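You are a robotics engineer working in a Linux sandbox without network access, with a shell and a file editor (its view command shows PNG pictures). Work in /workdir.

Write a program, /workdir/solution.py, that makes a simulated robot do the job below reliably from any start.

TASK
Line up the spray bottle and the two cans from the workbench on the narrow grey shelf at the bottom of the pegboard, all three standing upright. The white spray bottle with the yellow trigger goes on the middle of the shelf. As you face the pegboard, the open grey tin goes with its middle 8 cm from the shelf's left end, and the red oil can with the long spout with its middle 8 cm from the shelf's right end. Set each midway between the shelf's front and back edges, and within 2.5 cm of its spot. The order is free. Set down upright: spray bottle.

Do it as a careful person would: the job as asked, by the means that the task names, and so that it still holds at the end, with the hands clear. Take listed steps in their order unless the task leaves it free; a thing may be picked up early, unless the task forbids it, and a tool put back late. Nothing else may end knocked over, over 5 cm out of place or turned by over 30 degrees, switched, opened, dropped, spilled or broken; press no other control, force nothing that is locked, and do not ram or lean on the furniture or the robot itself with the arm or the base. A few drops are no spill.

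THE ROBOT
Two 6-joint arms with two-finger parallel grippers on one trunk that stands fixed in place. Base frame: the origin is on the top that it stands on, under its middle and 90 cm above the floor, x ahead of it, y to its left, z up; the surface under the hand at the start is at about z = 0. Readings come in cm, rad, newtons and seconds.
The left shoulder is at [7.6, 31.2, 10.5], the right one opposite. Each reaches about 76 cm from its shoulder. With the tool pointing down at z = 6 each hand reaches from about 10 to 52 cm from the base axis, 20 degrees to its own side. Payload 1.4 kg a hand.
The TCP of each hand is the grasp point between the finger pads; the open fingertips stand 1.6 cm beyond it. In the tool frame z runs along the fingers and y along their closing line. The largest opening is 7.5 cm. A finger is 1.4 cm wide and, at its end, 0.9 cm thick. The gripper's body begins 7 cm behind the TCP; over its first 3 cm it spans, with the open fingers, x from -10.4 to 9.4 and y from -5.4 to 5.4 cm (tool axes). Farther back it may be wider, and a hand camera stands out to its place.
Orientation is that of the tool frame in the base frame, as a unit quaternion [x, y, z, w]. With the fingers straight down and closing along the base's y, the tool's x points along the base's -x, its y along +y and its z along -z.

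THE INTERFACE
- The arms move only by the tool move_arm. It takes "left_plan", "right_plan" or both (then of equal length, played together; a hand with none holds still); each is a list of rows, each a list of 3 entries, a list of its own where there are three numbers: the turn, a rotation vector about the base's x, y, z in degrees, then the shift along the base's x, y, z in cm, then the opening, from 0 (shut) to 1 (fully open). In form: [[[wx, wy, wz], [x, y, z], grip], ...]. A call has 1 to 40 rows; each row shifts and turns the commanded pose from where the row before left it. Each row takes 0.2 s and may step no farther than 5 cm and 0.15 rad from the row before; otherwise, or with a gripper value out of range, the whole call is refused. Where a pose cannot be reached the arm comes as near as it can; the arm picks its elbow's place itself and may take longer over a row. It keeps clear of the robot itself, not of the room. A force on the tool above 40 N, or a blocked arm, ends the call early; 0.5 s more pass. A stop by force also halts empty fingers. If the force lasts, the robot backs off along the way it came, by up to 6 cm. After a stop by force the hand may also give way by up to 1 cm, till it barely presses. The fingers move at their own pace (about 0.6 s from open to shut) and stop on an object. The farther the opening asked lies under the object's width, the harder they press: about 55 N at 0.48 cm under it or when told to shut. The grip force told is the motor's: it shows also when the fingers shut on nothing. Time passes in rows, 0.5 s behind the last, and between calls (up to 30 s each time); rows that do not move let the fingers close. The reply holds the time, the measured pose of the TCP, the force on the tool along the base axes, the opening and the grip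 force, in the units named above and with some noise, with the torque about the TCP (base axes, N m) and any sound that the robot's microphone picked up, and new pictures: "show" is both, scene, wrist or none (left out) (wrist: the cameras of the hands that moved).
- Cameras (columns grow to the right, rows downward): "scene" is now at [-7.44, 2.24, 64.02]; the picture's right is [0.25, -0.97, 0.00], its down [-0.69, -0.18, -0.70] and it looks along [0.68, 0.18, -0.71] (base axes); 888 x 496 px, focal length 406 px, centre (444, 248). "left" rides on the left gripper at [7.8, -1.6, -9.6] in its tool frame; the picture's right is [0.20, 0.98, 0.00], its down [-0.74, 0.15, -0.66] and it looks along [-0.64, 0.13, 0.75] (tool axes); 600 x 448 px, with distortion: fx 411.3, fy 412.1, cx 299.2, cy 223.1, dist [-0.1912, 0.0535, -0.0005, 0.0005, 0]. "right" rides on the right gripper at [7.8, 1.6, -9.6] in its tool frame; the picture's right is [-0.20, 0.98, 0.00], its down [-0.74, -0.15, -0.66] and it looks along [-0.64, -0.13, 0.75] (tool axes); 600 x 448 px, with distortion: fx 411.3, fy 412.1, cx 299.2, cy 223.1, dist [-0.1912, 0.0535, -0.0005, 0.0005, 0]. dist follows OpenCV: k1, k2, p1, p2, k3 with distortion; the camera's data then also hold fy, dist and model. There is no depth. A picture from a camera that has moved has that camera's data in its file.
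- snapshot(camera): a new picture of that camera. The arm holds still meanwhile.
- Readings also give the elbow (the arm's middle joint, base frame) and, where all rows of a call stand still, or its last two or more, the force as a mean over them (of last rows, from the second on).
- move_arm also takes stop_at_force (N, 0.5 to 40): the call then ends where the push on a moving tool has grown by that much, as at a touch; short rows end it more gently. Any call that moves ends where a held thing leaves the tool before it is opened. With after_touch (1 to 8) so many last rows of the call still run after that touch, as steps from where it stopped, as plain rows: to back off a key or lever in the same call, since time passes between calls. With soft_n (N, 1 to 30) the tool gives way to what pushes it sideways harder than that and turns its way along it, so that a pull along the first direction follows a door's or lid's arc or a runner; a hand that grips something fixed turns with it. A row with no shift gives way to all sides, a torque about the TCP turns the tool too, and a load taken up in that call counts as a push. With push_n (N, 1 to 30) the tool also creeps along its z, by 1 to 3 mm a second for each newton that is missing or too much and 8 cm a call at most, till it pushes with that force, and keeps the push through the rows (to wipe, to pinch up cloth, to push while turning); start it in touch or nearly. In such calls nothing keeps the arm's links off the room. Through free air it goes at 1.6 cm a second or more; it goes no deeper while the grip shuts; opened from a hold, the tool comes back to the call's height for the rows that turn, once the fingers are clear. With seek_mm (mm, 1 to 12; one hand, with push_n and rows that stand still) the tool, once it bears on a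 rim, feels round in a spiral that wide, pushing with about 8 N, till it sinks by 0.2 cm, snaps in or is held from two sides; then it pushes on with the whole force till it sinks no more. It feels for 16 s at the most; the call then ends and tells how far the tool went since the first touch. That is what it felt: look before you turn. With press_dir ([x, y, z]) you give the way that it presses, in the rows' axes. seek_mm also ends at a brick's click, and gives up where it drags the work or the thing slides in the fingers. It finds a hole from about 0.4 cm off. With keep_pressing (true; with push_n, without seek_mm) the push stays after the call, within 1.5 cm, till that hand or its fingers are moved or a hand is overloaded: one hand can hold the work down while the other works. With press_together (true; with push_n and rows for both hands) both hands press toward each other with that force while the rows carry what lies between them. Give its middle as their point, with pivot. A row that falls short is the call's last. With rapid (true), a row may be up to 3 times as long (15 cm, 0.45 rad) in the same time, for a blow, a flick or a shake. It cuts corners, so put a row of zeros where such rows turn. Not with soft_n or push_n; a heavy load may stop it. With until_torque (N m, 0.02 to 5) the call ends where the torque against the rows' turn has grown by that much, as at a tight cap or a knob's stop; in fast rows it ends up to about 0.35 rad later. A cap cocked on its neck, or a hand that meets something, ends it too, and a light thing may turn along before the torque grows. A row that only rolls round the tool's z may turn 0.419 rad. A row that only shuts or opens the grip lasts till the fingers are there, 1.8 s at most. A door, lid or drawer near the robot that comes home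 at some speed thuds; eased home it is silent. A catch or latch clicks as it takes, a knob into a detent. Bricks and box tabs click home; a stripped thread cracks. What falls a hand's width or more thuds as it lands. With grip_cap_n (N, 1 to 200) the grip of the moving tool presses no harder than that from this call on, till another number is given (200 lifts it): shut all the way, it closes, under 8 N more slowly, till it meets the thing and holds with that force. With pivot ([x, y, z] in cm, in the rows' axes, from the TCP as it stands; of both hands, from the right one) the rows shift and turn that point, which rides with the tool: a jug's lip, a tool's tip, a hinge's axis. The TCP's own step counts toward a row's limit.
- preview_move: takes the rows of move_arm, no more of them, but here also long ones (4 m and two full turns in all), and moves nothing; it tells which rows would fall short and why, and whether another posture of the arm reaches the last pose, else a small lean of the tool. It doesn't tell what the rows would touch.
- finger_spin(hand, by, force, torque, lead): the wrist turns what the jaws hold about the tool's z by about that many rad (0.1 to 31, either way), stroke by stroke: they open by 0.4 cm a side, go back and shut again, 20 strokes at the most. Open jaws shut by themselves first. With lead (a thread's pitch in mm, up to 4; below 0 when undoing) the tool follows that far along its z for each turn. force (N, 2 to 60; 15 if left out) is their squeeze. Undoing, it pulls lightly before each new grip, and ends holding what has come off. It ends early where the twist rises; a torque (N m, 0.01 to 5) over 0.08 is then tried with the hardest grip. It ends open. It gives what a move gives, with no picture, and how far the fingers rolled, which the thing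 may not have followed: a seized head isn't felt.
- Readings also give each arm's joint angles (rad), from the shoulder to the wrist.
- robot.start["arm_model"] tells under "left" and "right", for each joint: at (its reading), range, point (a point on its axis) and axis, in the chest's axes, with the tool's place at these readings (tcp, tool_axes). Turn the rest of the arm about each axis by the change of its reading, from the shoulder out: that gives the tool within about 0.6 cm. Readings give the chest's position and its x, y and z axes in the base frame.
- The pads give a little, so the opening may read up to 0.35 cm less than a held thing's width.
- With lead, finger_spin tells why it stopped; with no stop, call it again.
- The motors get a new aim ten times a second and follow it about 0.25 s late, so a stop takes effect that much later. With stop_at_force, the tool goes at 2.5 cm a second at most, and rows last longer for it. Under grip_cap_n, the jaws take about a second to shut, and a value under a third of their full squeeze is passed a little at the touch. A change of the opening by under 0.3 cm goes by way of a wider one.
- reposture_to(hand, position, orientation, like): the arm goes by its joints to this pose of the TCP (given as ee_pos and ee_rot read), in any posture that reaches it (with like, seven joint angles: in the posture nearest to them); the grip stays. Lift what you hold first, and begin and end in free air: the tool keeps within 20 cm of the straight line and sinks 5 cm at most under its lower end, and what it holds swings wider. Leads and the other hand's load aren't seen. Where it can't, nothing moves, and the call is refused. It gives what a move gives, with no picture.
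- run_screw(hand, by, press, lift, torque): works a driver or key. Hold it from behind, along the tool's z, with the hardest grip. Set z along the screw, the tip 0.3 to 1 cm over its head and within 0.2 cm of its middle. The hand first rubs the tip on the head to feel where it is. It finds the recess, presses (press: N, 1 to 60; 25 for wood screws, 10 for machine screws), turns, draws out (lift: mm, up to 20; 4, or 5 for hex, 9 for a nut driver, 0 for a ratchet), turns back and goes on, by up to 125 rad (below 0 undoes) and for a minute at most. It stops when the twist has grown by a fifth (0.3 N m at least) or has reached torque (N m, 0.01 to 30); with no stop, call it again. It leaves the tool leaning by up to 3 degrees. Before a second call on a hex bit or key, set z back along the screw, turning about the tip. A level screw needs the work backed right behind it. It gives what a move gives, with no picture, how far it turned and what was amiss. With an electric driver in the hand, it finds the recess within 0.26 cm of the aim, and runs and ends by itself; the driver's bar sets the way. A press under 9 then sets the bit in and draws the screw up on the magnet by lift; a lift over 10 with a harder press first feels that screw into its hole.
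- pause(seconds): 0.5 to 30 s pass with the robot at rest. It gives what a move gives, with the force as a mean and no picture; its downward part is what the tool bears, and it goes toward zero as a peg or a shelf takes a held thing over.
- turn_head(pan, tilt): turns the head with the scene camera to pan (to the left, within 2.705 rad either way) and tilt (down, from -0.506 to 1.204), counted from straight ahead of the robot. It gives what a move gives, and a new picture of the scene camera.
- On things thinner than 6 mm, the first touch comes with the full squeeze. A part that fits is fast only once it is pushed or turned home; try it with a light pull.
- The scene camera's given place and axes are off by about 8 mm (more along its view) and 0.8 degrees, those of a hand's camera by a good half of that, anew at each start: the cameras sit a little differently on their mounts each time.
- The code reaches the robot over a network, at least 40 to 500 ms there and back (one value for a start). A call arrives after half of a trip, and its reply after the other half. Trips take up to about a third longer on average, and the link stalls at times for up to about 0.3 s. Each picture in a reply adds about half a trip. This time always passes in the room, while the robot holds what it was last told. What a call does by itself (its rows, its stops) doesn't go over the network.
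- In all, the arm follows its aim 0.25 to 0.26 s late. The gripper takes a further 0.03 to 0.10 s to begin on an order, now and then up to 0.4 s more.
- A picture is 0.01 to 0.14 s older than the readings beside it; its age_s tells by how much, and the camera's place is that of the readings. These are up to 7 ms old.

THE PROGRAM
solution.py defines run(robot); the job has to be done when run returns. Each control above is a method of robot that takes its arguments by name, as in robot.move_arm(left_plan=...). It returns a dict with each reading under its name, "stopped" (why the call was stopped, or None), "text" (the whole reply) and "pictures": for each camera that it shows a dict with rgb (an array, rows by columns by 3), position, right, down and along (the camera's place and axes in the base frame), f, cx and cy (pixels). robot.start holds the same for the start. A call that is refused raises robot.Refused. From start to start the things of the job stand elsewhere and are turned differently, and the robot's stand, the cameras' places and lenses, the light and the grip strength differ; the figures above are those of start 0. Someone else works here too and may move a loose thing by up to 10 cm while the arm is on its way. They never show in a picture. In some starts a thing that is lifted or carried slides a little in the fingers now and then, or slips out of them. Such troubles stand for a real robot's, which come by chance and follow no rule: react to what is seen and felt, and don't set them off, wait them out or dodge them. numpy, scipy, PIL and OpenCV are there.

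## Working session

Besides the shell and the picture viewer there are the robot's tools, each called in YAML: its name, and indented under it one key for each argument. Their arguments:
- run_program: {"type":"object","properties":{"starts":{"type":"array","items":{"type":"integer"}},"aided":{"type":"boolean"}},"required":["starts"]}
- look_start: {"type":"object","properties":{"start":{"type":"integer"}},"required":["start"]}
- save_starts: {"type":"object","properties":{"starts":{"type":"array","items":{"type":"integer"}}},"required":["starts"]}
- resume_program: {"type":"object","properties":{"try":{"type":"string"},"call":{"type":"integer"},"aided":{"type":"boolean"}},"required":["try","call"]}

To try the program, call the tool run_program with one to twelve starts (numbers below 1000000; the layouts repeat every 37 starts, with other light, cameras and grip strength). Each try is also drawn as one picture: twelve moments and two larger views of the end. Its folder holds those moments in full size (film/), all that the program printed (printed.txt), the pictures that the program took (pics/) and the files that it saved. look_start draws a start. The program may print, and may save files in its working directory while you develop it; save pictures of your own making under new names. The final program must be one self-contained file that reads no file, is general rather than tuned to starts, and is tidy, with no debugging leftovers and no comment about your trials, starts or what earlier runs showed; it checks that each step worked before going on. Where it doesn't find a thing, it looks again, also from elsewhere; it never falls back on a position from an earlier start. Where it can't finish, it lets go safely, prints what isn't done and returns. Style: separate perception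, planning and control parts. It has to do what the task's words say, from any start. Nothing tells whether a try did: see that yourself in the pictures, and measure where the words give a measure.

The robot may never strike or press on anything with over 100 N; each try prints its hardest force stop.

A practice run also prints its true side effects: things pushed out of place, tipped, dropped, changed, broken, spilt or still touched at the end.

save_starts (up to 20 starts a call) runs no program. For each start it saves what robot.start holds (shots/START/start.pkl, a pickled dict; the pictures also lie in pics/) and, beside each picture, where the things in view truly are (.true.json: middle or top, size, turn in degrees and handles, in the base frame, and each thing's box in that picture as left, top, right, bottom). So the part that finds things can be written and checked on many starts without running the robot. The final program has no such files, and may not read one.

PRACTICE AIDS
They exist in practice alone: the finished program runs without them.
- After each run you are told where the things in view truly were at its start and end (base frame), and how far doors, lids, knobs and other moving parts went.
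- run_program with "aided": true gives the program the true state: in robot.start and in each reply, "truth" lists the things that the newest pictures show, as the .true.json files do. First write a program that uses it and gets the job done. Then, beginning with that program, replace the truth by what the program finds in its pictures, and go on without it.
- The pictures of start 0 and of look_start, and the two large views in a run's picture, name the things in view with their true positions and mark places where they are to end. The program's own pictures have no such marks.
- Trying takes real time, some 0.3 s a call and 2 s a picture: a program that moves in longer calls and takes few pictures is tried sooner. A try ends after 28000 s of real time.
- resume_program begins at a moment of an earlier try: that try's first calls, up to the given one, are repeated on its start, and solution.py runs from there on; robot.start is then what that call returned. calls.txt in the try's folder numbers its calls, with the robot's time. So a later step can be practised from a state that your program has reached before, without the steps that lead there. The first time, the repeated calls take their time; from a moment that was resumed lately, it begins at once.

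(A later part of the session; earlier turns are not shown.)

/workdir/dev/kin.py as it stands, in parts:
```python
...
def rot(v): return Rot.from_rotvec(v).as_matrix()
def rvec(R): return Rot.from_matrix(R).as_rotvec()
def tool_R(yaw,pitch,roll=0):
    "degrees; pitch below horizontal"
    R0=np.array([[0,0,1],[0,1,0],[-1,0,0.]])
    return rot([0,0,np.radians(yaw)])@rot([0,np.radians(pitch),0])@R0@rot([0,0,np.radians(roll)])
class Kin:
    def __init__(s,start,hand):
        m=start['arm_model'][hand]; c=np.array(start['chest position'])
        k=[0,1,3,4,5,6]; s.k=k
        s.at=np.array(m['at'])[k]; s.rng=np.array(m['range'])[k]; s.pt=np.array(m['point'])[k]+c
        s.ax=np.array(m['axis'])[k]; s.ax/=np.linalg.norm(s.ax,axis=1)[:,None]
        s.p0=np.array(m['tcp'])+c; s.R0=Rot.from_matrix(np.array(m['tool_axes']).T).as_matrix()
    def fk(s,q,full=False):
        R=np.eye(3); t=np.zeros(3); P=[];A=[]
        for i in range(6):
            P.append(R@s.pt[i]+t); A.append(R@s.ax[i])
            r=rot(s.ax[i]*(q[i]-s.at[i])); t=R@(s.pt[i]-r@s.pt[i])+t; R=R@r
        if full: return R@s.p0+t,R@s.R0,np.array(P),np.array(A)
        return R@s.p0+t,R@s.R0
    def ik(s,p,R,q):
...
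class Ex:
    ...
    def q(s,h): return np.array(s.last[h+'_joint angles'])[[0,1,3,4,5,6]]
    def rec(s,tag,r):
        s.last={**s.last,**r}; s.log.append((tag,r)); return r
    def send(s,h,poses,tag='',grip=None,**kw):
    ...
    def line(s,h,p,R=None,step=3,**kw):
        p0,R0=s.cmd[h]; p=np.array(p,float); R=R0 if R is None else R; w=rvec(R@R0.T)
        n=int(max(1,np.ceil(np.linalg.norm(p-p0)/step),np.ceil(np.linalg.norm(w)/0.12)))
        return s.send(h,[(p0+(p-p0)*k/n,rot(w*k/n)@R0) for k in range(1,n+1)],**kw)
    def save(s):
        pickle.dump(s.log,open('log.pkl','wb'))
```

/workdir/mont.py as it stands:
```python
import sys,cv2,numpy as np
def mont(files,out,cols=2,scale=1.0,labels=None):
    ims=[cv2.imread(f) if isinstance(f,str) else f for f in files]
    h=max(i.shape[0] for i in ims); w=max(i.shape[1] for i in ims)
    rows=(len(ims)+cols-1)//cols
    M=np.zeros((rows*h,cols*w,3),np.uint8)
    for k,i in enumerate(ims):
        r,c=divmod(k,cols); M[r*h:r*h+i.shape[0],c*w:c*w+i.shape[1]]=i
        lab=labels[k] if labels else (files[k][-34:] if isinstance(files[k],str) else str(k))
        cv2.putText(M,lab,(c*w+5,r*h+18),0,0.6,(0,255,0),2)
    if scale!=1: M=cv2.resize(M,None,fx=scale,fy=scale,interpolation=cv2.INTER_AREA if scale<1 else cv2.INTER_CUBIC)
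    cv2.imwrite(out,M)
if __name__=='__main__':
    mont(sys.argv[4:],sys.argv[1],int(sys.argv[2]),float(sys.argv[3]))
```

View /workdir/v/a.png

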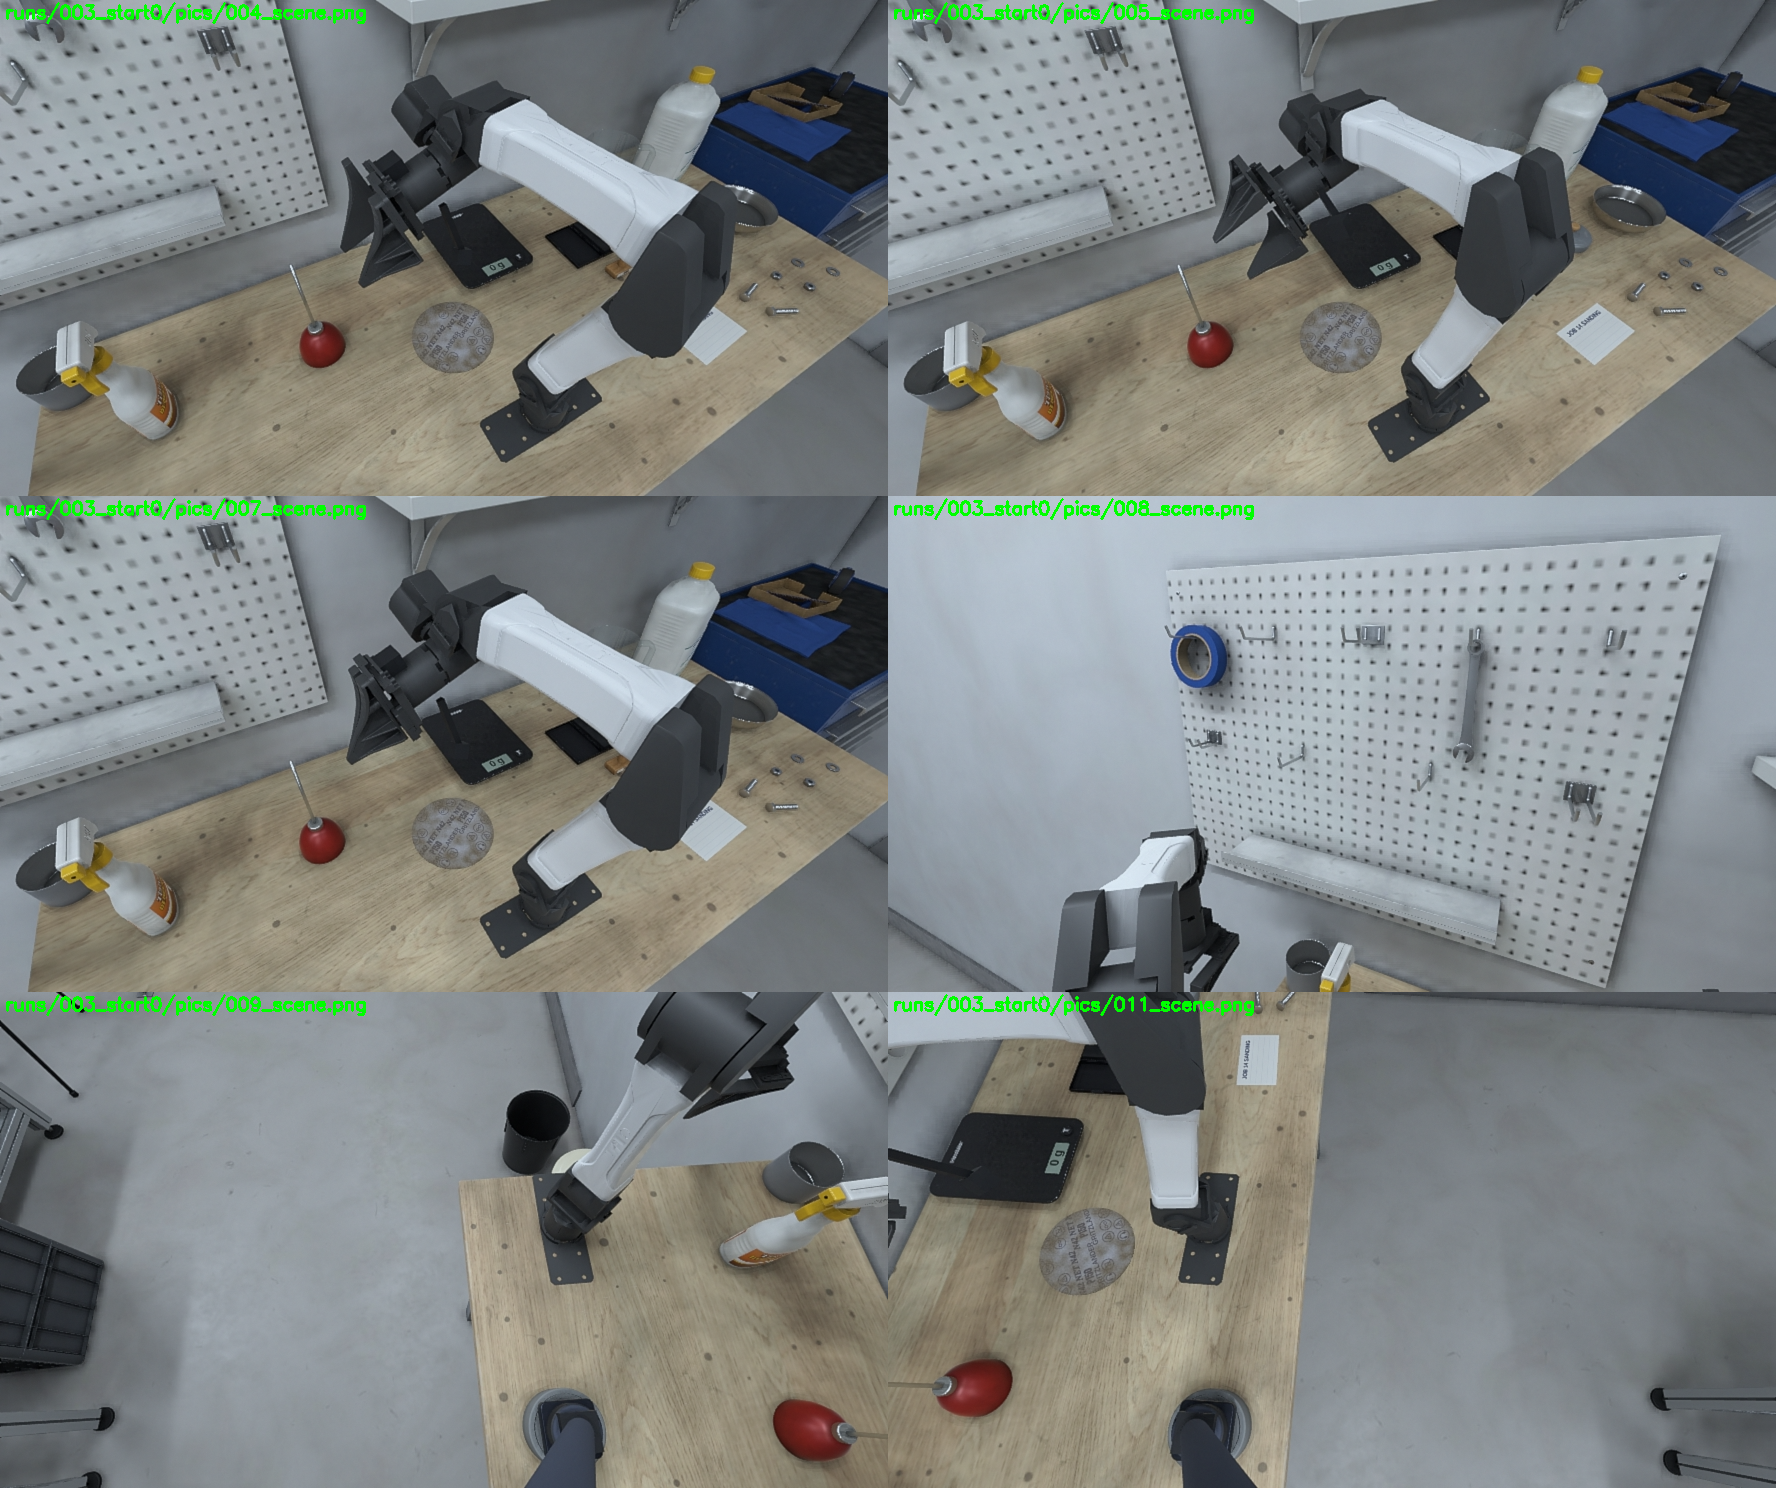

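View /workdir/v/b.png

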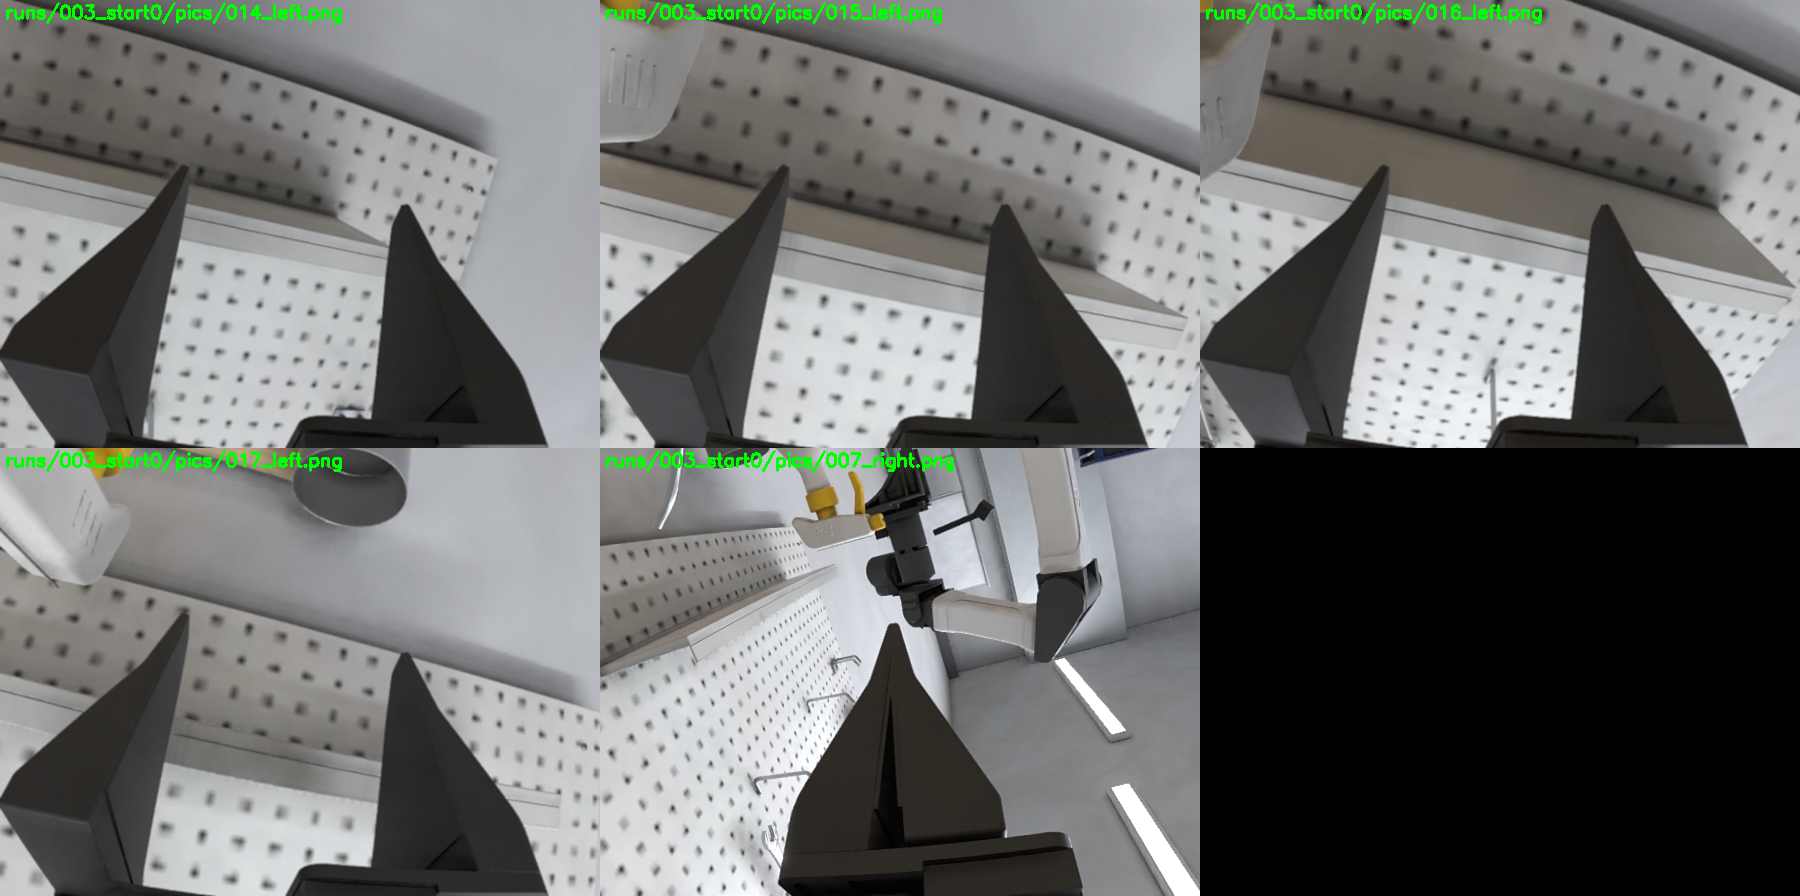

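```bash
cd /workdir; cat > dev/cam.py <<'E'
import numpy as np, cv2, json, pickle
from scipy.spatial.transform import Rotation as Rot
class Cam:
    def __init__(s,d):
        s.p=np.array(d['position'],float); R=np.array([d['right'],d['down'],d['along']],float).T
        s.R=Rot.from_matrix(R).as_matrix(); s.K=np.array([[d['f'],0,d['cx']],[0,d.get('fy',d['f']),d['cy']],[0,0,1.]])
        s.dist=np.array(d.get('dist',[0]*5),float); s.rgb=d.get('rgb')
    def proj(s,X):
        c=(np.asarray(X,float)-s.p)@s.R; x=c[...,0]/c[...,2]; y=c[...,1]/c[...,2]
        k1,k2,p1,p2,k3=s.dist; r=x*x+y*y; f=1+r*(k1+r*(k2+r*k3))
        u=x*f+2*p1*x*y+p2*(r+2*x*x); v=y*f+p1*(r+2*y*y)+2*p2*x*y
        return np.stack([u*s.K[0,0]+s.K[0,2],v*s.K[1,1]+s.K[1,2]],-1)
    def ray(s,uv):
        uv=np.asarray(uv,float); n=cv2.undistortPointsIter(uv.reshape(-1,1,2),s.K,s.dist,None,None,(3,30,1e-9)).reshape(-1,2)
        return (np.c_[n,np.ones(len(n))]@s.R.T).reshape(uv.shape[:-1]+(3,))
    def hit(s,uv,ax,val):
        d=s.ray(uv); return s.p+d*((val-s.p[ax])/d[...,ax])[...,None]
def load(f):
    d=json.load(open(f+'.json')); d['rgb']=cv2.imread(f+'.png')[...,::-1].copy(); return Cam(d)
def ortho(c,o,u,v,ur,vr,ppc):
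    U,V=np.meshgrid(np.arange(ur[0],ur[1],np.sign(ur[1]-ur[0])/ppc),np.arange(vr[0],vr[1],np.sign(vr[1]-vr[0])/ppc))
    X=np.array(o)+U[...,None]*np.array(u)+V[...,None]*np.array(v); m=c.proj(X).astype(np.float32)
    return cv2.remap(c.rgb,m[...,0],m[...,1],cv2.INTER_CUBIC)
def grid(im,ur,vr,ppc,step=5,col=(0,200,0)):
    im=im.copy()
    for u in np.arange(np.ceil(min(ur)/step)*step,max(ur),step):
        x=int(abs(u-ur[0])*ppc); cv2.line(im,(x,0),(x,im.shape[0]),col,1); cv2.putText(im,'%g'%u,(x+2,12),0,0.45,(255,0,0),1)
    for v in np.arange(np.ceil(min(vr)/step)*step,max(vr),step):
        y=int(abs(v-vr[0])*ppc); cv2.line(im,(0,y),(im.shape[1],y),col,1); cv2.putText(im,'%g'%v,(2,y-2),0,0.45,(255,0,0),1)
    return im
def wr(f,im): cv2.imwrite(f,np.ascontiguousarray(im[...,::-1]))
E
python3 -c "
import sys; sys.path.insert(0,'dev')
from cam import *
c=load('runs/003_start0/pics/008_scene')
ur,vr=(70,-20),(85,10)
wr('v/a.png',grid(ortho(c,[52.5,0,0],[0,1,0],[0,0,1],ur,vr,16),ur,vr,16))
"
```

```text
(no output)
```

View /workdir/v/a.png

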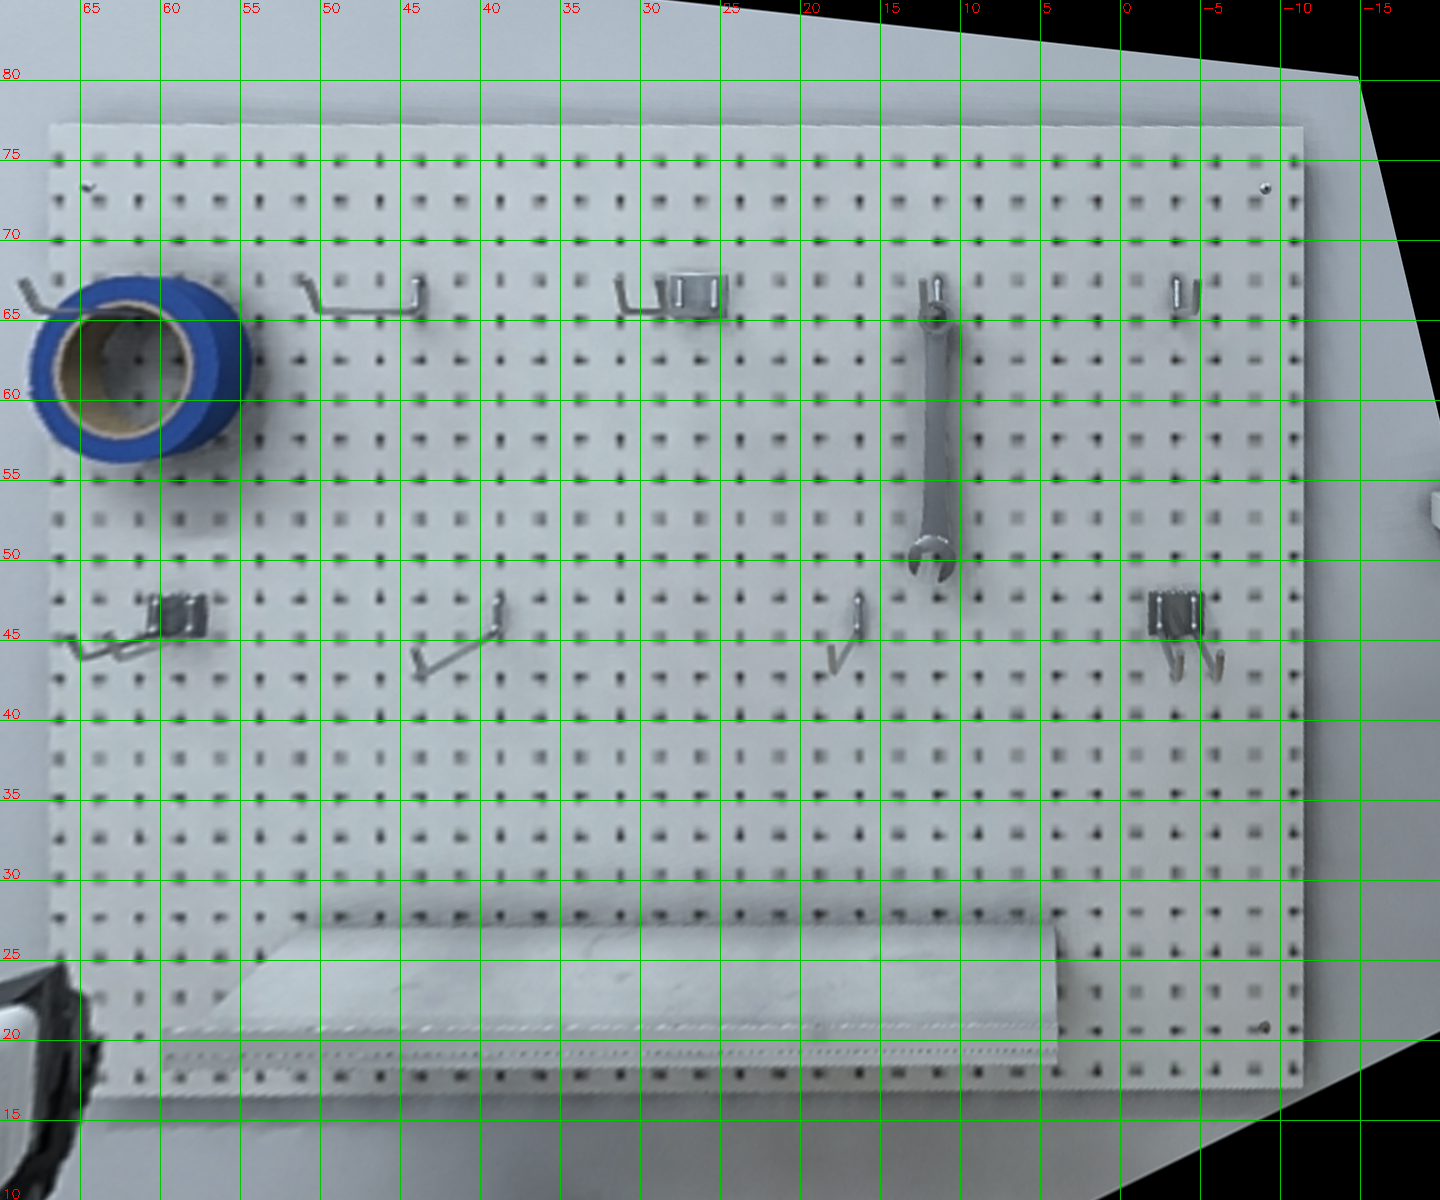

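```bash
cd /workdir; cat >> dev/kin.py <<'E'
def _goto(s,h,p,R,**kw):
    k=s.kin[h]; q0,_=k.ik(*s.cmd[h],s.q(h)); q1,err=k.ik(np.array(p,float),R,q0)
    if err>0.1: print('UNREACHABLE',kw.get('tag'),err,q1.round(2)); return None
    n=2
    while True:
        P=[k.fk(q0+(q1-q0)*i/n) for i in range(n+1)]
        if max(np.linalg.norm(a[0]-b[0]) for a,b in zip(P,P[1:]))<3.5 and max(np.linalg.norm(rvec(a[1]@b[1].T)) for a,b in zip(P,P[1:]))<0.13: break
        n+=1
    return s.send(h,P[1:],**kw)
Ex.goto=_goto
CAMP={'left':np.array([7.8,-1.6,-9.6]),'right':np.array([7.8,1.6,-9.6])}
def view(h,eye,yaw,pitch):
    R=tool_R(yaw,pitch); return np.array(eye)-R@CAMP[h],R
E
cat > dev/e2.py <<'E'
def plan():
    return [('right',[30,-28,19],tool_R(0,70),None),
    ('right',*view('right',[38,-29,9],80,42),'wrist'),
    ('right',*view('right',[30,-27,9],50,42),'wrist'),
    ('right',*view('right',[34,-25,22],70,65),'wrist'),
    ('right',*view('right',[22,-20,26],70,60),None),
    ('right',*view('right',[22,-12,13],80,45),'wrist'),
    ('right',*view('right',[22,-7,11],80,42),'wrist'),
    ('right',*view('right',[22,-3,19],80,45),'wrist'),
    ('right',*view('right',[20,-3,30],70,65),'wrist'),
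    ('left',[26,46,17],tool_R(20,80),None),
    ('left',*view('left',[30,38,12],-25,58),'wrist'),
    ('left',*view('left',[30,34,7],-20,42),'wrist'),
    ('left',*view('left',[28,38,20],-25,70),'wrist'),
    ('left',[30,38,36],tool_R(0,30),'wrist'),
    ('left',[34,24,38],tool_R(0,0),'wrist'),
    ('right',*view('right',[23,-2,39],80,41),'wrist'),
    ('right',*view('right',[30,-2,36],85,35),'wrist'),
    ('left',[34,24,38],tool_R(0,0,90),None),
    ('right',*view('right',[23,-2,39],80,41),'wrist'),
    ('left',[34,24,38],tool_R(0,0,-90),None),
    ('right',*view('right',[23,-2,38],80,41),'wrist'),
    ('left',[34,24,38],tool_R(0,0),None),
    ('right',*view('right',[28,-18,30],60,41),'wrist'),
    ('right',*view('right',[38,-18,29],65,41),'wrist'),
    ('left',[42,38,33],tool_R(0,40),'wrist'),
    ('left',[42,22,37],tool_R(0,25),'wrist'),
    ('left',[42,8,35],tool_R(-20,30),'wrist'),
    ]
def run(robot):
    e=Ex(robot)
    try:
        for i,(h,p,R,show) in enumerate(plan()):
            e.goto(h,p,R,tag=str(i))
            if show: e.rec('snap%d'%i,robot.snapshot(camera=h))
    finally: e.save()
E
cat dev/kin.py dev/e2.py > solution.py
cat > dev/chk.py <<'E'
import sys,pickle; sys.path.insert(0,'.')
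from solution import *
s=pickle.load(open(f'shots/{sys.argv[1]}/start.pkl','rb'))
K={h:Kin(s,h) for h in ('left','right')}; q={h:K[h].at for h in K}
for i,(h,p,R,show) in enumerate(plan()):
    q[h],e=K[h].ik(np.array(p,float),R,q[h]); print(i,h,np.round(p,1),q[h].round(2),round(e,2),K[h].fk(q[h],True)[2][3].round(0))
E
python3 dev/chk.py 3
```

```text
0 right [ 30 -28  19] [ 0.09 -0.24  1.77  1.26  1.6   0.08] 0.0 [ 26. -28.  43.]
1 right [ 41.7 -17.1   8.4] [ 0.11  0.22  1.85  0.78  0.78 -1.17] 0.0 [ 38. -27.  30.]
2 right [ 39.2 -18.6   8.4] [ 0.15 -0.12  2.26  0.3   1.06 -0.53] 0.0 [ 28. -27.  28.]
3 right [ 39.3 -15.1  16.6] [ 0.36  0.21  1.43  1.21  1.24 -0.82] 0.0 [ 36. -19.  41.]
4 right [27.5 -9.7 21.6] [ 0.68 -0.14  1.62  1.2   1.31 -0.48] 0.01 [ 23. -16.  45.]
5 right [25.7 -0.2 11.7] [ 0.86 -0.14  2.13  0.44  1.2  -0.4 ] 0.0 [ 21. -12.  32.]
6 right [25.7  4.9 10.4] [ 0.96 -0.01  2.1   0.27  1.25 -0.31] 0.0 [21. -9. 30.]
7 right [25.7  8.8 17.7] [ 1.03  0.12  1.64  0.63  1.31 -0.27] 0.0 [22. -4. 38.]
8 right [25.3  6.9 24.6] [ 1.08  0.52  0.66  1.53  1.51 -0.13] 0.01 [23.  1. 48.]
9 left [26 46 17] [-0.66 -0.04  1.67  1.35  1.52 -0.3 ] 0.01 [26. 46. 41.]
10 left [41.3 34.5  8. ] [-0.21  0.06  1.98  0.64  1.24 -0.57] 0.0 [33. 36. 31.]
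11 left [42.2 31.3  6.4] [-0.16 -0.09  2.34  0.12  1.2  -0.36] 0.0 [28. 34. 26.]
12 left [38.3 35.  13.6] [-0.18  0.08  1.69  1.08  1.37 -0.59] 0.0 [35. 35. 38.]
13 left [30 38 36] [-0.59 -0.45  1.46  1.17  1.06 -0.33] 0.0 [13. 35. 52.]
14 left [34 24 38] [ 0.49 -0.76  2.04  0.29  2.06 -0.  ] 0.0 [11. 27. 42.]
15 right [26.7  9.9 38.6] [ 1.01  0.62  0.06  1.54  1.28 -0.25] 2.47 [21. -6. 55.]
16 right [32.7 10.2 36.9] [ 0.85  0.7   0.06  1.49  1.06 -0.38] 2.03 [27. -6. 53.]
17 left [34 24 38] [ 0.74 -0.74  2.23  0.09  2.31 -1.57] 0.0 [12. 25. 38.]
18 right [26.7  9.9 38.6] [ 1.01  0.62  0.06  1.54  1.28 -0.25] 2.47 [21. -6. 55.]
19 left [34 24 38] [ 0.14 -0.9   2.26  0.21  1.71  1.57] 0.0 [10. 29. 38.]
20 right [26.7  9.9 37.6] [ 1.01  0.63  0.06  1.54  1.28 -0.25] 1.9 [21. -6. 55.]
21 left [34 24 38] [ 0.49 -0.76  2.04  0.29  2.06 -0.  ] 0.0 [11. 27. 42.]
22 right [35.6 -8.1 29.6] [ 0.47  2.06  0.03  1.54  1.09 -0.55] 62.08 [50. -7. -9.]
23 right [44.7 -7.5 28.6] [ 0.34  2.06  0.03  1.54  0.91 -0.75] 60.34 [ 53. -14.  -9.]
24 left [42 38 33] [-0.3  -0.02  1.19  1.12  1.34 -0.19] 0.0 [27. 36. 52.]
25 left [42 22 37] [ 0.34 -0.19  1.37  0.85  1.88  0.15] 0.0 [23. 24. 51.]
26 left [42  8 35] [0.63 0.04 1.18 0.89 1.81 0.14] 0.0 [25. 16. 51.]
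```

```bash
cd /workdir; cat >> dev/kin.py <<'E'
def _ik(s,p,R,q):
    sg=np.sign(s.ax[0][2]); base=np.array([s.pt[0][0],s.pt[0][1],0])
    W=p-R@np.array([4.4,0,16.64])-base; a1=np.arctan2(W[1],W[0]); M=rot([0,0,-a1])@R
    th=np.arctan2(M[0,2],M[2,2])%(2*np.pi); a5=-np.arcsin(M[1,2]); a6=np.arctan2(M[1,0],M[1,1])
    r=np.hypot(W[0],W[1])-2-7.4*np.sin(th); z=W[2]-10.52-7.4*np.cos(th)
    L1,L2=26.4,np.hypot(6,24.49); c=(r*r+z*z-L1**2-L2**2)/(2*L1*L2); b=np.arccos(np.clip(c,-1,1))
    q2=np.arctan2(r,z)-np.arctan2(L2*np.sin(b),L1+L2*np.cos(b)); q3=b+np.arctan2(6,24.49)
    q=np.clip([sg*a1,q2,q3,th-q2-q3,sg*a5+np.pi/2,sg*a6],s.rng[:,0],s.rng[:,1])
    pp,RR=s.fk(q); return q,np.linalg.norm(np.r_[p-pp,20*rvec(R@RR.T)])*0.5
Kin.ik=_ik
E
sed -i "s/view('right',\[23,-2,3[89]\],80,41)/view('right',[21,-3,36],75,33)/; s/view('right',\[30,-2,36\],85,35)/view('right',[28,-4,34],80,30)/" dev/e2.py
cat dev/kin.py dev/e2.py > solution.py; python3 dev/chk.py 3
```

```text
0 right [ 30 -28  19] [ 0.09 -0.24  1.77  1.26  1.6   0.08] 0.01 [ 26. -28.  43.]
1 right [ 41.7 -17.1   8.4] [ 0.1   0.22  1.85  0.78  0.78 -1.17] 0.01 [ 38. -27.  30.]
2 right [ 39.2 -18.6   8.4] [ 0.15 -0.12  2.26  0.3   1.06 -0.53] 0.01 [ 28. -27.  28.]
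3 right [ 39.3 -15.1  16.6] [ 0.36  0.21  1.43  1.21  1.24 -0.82] 0.01 [ 36. -19.  41.]
4 right [27.5 -9.7 21.6] [ 0.68 -0.14  1.62  1.2   1.31 -0.48] 0.01 [ 23. -16.  45.]
5 right [25.7 -0.2 11.7] [ 0.86 -0.14  2.13  0.44  1.2  -0.4 ] 0.01 [ 21. -12.  32.]
6 right [25.7  4.9 10.4] [ 0.96 -0.01  2.1   0.26  1.25 -0.31] 0.01 [21. -9. 30.]
7 right [25.7  8.8 17.7] [ 1.03  0.12  1.64  0.63  1.31 -0.27] 0.01 [22. -4. 38.]
8 right [25.3  6.9 24.6] [ 1.08  0.52  0.66  1.53  1.51 -0.13] 0.01 [23.  1. 48.]
9 left [26 46 17] [-0.66 -0.04  1.67  1.35  1.52 -0.3 ] 0.0 [26. 46. 41.]
10 left [41.3 34.5  8. ] [-0.21  0.06  1.99  0.64  1.24 -0.57] 0.01 [33. 36. 31.]
11 left [42.2 31.3  6.4] [-0.16 -0.09  2.34  0.12  1.2  -0.36] 0.01 [28. 34. 26.]
12 left [38.3 35.  13.6] [-0.18  0.08  1.69  1.08  1.37 -0.59] 0.01 [35. 35. 38.]
13 left [30 38 36] [-0.6  -0.45  1.46  1.17  1.06 -0.33] 0.01 [13. 35. 52.]
14 left [34 24 38] [ 0.49 -0.76  2.04  0.29  2.06 -0.  ] 0.01 [11. 27. 42.]
15 right [25.7  8.5 37.3] [ 1.02  0.24  0.77  1.15  1.33 -0.16] 0.0 [20. -8. 54.]
16 right [31.7  7.8 36. ] [ 0.83  0.3   0.8   1.07  1.09 -0.31] 0.0 [25. -9. 52.]
17 left [34 24 38] [ 0.74 -0.74  2.23  0.08  2.31 -1.57] 0.01 [12. 25. 38.]
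18 right [25.7  8.5 37.3] [ 1.02  0.24  0.77  1.15  1.33 -0.16] 0.0 [20. -8. 54.]
19 left [34 24 38] [ 0.14 -0.9   2.26  0.21  1.71  1.57] 0.01 [10. 29. 38.]
20 right [25.7  8.5 37.3] [ 1.02  0.24  0.77  1.15  1.33 -0.16] 0.0 [20. -8. 54.]
21 left [34 24 38] [ 0.49 -0.76  2.04  0.29  2.06 -0.  ] 0.01 [11. 27. 42.]
22 right [35.6 -8.1 29.6] [ 0.5  -0.04  1.35  1.06  1.17 -0.38] 0.0 [ 26. -19.  49.]
23 right [44.7 -7.5 28.6] [ 0.38  0.35  0.92  1.18  1.03 -0.55] 0.01 [ 36. -18.  48.]
24 left [42 38 33] [-0.3  -0.02  1.19  1.12  1.34 -0.19] 0.01 [27. 36. 52.]
25 left [42 22 37] [ 0.34 -0.19  1.37  0.85  1.88  0.15] 0.01 [23. 24. 51.]
26 left [42  8 35] [0.63 0.04 1.18 0.89 1.81 0.14] 0.01 [25. 16. 51.]
```

```bash
cd /workdir; sed -i "s/\[34,-25,22\],70,65/[33,-31,23],70,65/; s/\[30,38,12\],-25,58/[25,38,12],-25,58/; s/\[30,34,7\],-20,42/[27,34,7],-20,42/; s/\[28,38,20\],-25,70/[21,40,20],-20,70/" dev/e2.py
cat dev/kin.py dev/e2.py > solution.py; python3 dev/chk.py 3 | sed -n '4p;11,14p'
```

```text
3 right [ 38.3 -21.1  17.6] [ 0.19  0.13  1.48  1.3   1.2  -0.99] 0.01 [ 36. -24.  42.]
10 left [36.3 34.5  8. ] [-0.25 -0.12  2.16  0.66  1.23 -0.61] 0.01 [29. 36. 31.]
11 left [39.2 31.3  6.4] [-0.18 -0.21  2.44  0.15  1.18 -0.37] 0.01 [25. 34. 26.]
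12 left [31.5 37.9 13.6] [-0.34 -0.14  1.9   1.11  1.35 -0.65] 0.01 [28. 38. 38.]
13 left [30 38 36] [-0.6  -0.45  1.46  1.17  1.06 -0.33] 0.01 [13. 35. 52.]
```

run_program:
  starts: [3]

```text
start 3: the program ran to its end; ended at 71 s after 48 calls; force stops 0; side effects: none; picture: runs/004_start3/film.png
truly, at the start (base frame, cm): degreaser spray bottle middle [22.6, 15.9, 11.2], turned 0.0 degrees; pegboard shelf top [47.7, 22.0, 25.8], turned -90.0 degrees; nut tin middle [48.3, 23.4, 3.0], turned 178.0 degrees; oil can middle [36.3, -8.9, 9.4], turned -92.0 degrees; clogged sanding disc middle [25.0, -29.5, 0.1], turned -60.0 degrees; bench scale middle [42.3, -45.0, 0.9], turned -90.0 degrees; bench scale tare button middle [33.7, -50.5, 1.9], slid to -0.0 (shut 0.0, open 0.2); degreaser spray bottle trigger middle [19.5, 15.9, 18.0], turned to -0.0 degrees (shut 0.0, open 20.0)
truly, at the end (base frame, cm): degreaser spray bottle middle [22.6, 15.9, 11.2], turned 0.0 degrees; pegboard shelf top [47.7, 22.0, 25.8], turned -90.0 degrees; nut tin middle [48.3, 23.4, 3.0], turned 178.0 degrees; oil can middle [36.3, -8.9, 9.4], turned -92.0 degrees; spanner middle [50.8, 5.6, 57.2], turned 168.0 degrees; degreaser spray bottle trigger middle [19.5, 15.9, 18.0], turned to -0.0 degrees (shut 0.0, open 20.0); clogged sanding disc middle [25.0, -29.5, 0.1], turned -60.0 degrees
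truly, parts that move: bench scale tare button slides from 0 (shut) to 2 (open) mm: -0 at the start, -0 to -0 on the way, -0 at the end; degreaser spray bottle trigger turns from 0 (shut) to 20 (open) degrees: -0 at the start, -0 to -0 on the way, -0 at the end
-0.9   2.26  0.2   1.7   1.57] None
20 right t 53.1 cmd [25.73  8.47 37.31] err [0.34 0.14 0.05] [ 0.2 -0.4  0.3] fk [0.02 0.02 0.02] [ 0.  -0.1 -0. ] F [0.9, 0.5, 1.4] w 7.49 0.0 q [ 1.01  0.25  0.76  1.15  1.32 -0.17] None
21 left t 57.6 cmd [33.99 24.   37.98] err [ 0.1  -0.06 -0.06] [-0.5 -0.2 -0. ] fk [-0.01  0.02  0.05] [-0.  -0.1  0. ] F [-0.7, 0.1, -0.6] w 7.49 0.1 q [ 0.48 -0.76  2.05  0.28  2.06  0.01] None
22 right t 60.0 cmd [35.57 -8.1  29.58] err [ 0.14 -0.09 -0.24] [-0.1  0.5 -0.2] fk [ 0.    0.04 -0.04] [-0.   0.1 -0.1] F [2.2, 2.0, 3.2] w 7.49 0.0 q [ 0.5  -0.04  1.35  1.06  1.17 -0.38] None
23 right t 62.1 cmd [44.68 -7.48 28.58] err [-4.35 -0.15  0.92] [-0.2  0.2 -2.4] fk [0.03 0.   0.04] [-0.  -0.1 -0.1] F [1.8, -0.2, 2.9] w 7.49 0.0 q [ 0.43  0.16  1.12  1.13  1.09 -0.47] stopped in row 3 (right hand): the arm was blocked (forearm on something outside); the commanded pose is now the measured one
t: 62.1
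left_ee_pos: [34.09, 23.95, 37.95]
left_ee_rot: [-0.003, 0.706, -0.004, 0.708]
left_contact_force: [-0.6, -0.4, 0.3]
left_ft_torque: [-0.01, 0.0, -0.02]
left_grip_width: 7.49
left_grasp_force: 0.1
left_joint angles: [0.485, -0.764, 0.0, 2.047, 0.284, 2.056, 0.007]
left_elbow: [-8.47, 37.95, 29.61]
right_ee_pos: [40.33, -7.63, 29.5]
right_ee_rot: [-0.473, 0.779, 0.215, 0.352]
right_contact_force: [1.8, -0.2, 2.9]
right_ft_torque: [-0.02, 0.03, 0.0]
right_grip_width: 7.49
right_grasp_force: 0.0
right_joint angles: [0.433, 0.162, 0.0, 1.119, 1.127, 1.093, -0.471]
right_elbow: [11.66, -27.29, 36.68]
right joints allow a turn about the tool's z of: [2.618, -1.571]
the right forearm leant on something, up to 20 N
chest position: [0.0, 0.02, 10.5]
chest axes: [[1.0, 0.0, 0.0], [0.0, 1.0, 0.0], [0.0, 0.0, 1.0]]
head pan, tilt: [0.209, 0.869]
stops so far: 1
stopped in row 3 (right hand): the arm was blocked (forearm on something outside); the commanded pose is now the measured one
24 left t 64.9 cmd [41.99 38.01 33.  ] err [0.03 0.03 0.  ] [-0.1 -0.6  0.8] fk [ 0.   -0.   -0.03] [ 0.   0.1 -0. ] F [-2.1, -1.7, -4.4] w 7.49 0.0 q [-0.3  -0.03  1.21  1.1   1.35 -0.18] None
25 left t 67.4 cmd [41.99 22.   36.99] err [-0.02 -0.01 -0.25] [-0.3  0.3 -0.2] fk [ 0.01  0.   -0.02] [-0.   0.1 -0.1] F [0.9, 0.2, 2.5] w 7.49 0.1 q [ 0.33 -0.19  1.38  0.85  1.86  0.15] None
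26 left t 69.9 cmd [41.99  8.   34.99] err [-0.16  0.23 -0.2 ] [-0.6 -0.5  0.7] fk [-0.03  0.04  0.04] [-0.  0. -0.] F [0.4, 0.4, -0.7] w 7.49 0.0 q [0.63 0.01 1.23 0.86 1.82 0.15] None
```

```bash
cd /workdir; P=runs/004_start3/pics; ls $P/*.png | wc -l; F=($(ls $P/*.png | tail -n +4)); python3 mont.py v/a.png 3 1 ${F[@]:0:12};  python3 mont.py v/b.png 3 1 ${F[@]:12:12}
```

```text
24
```

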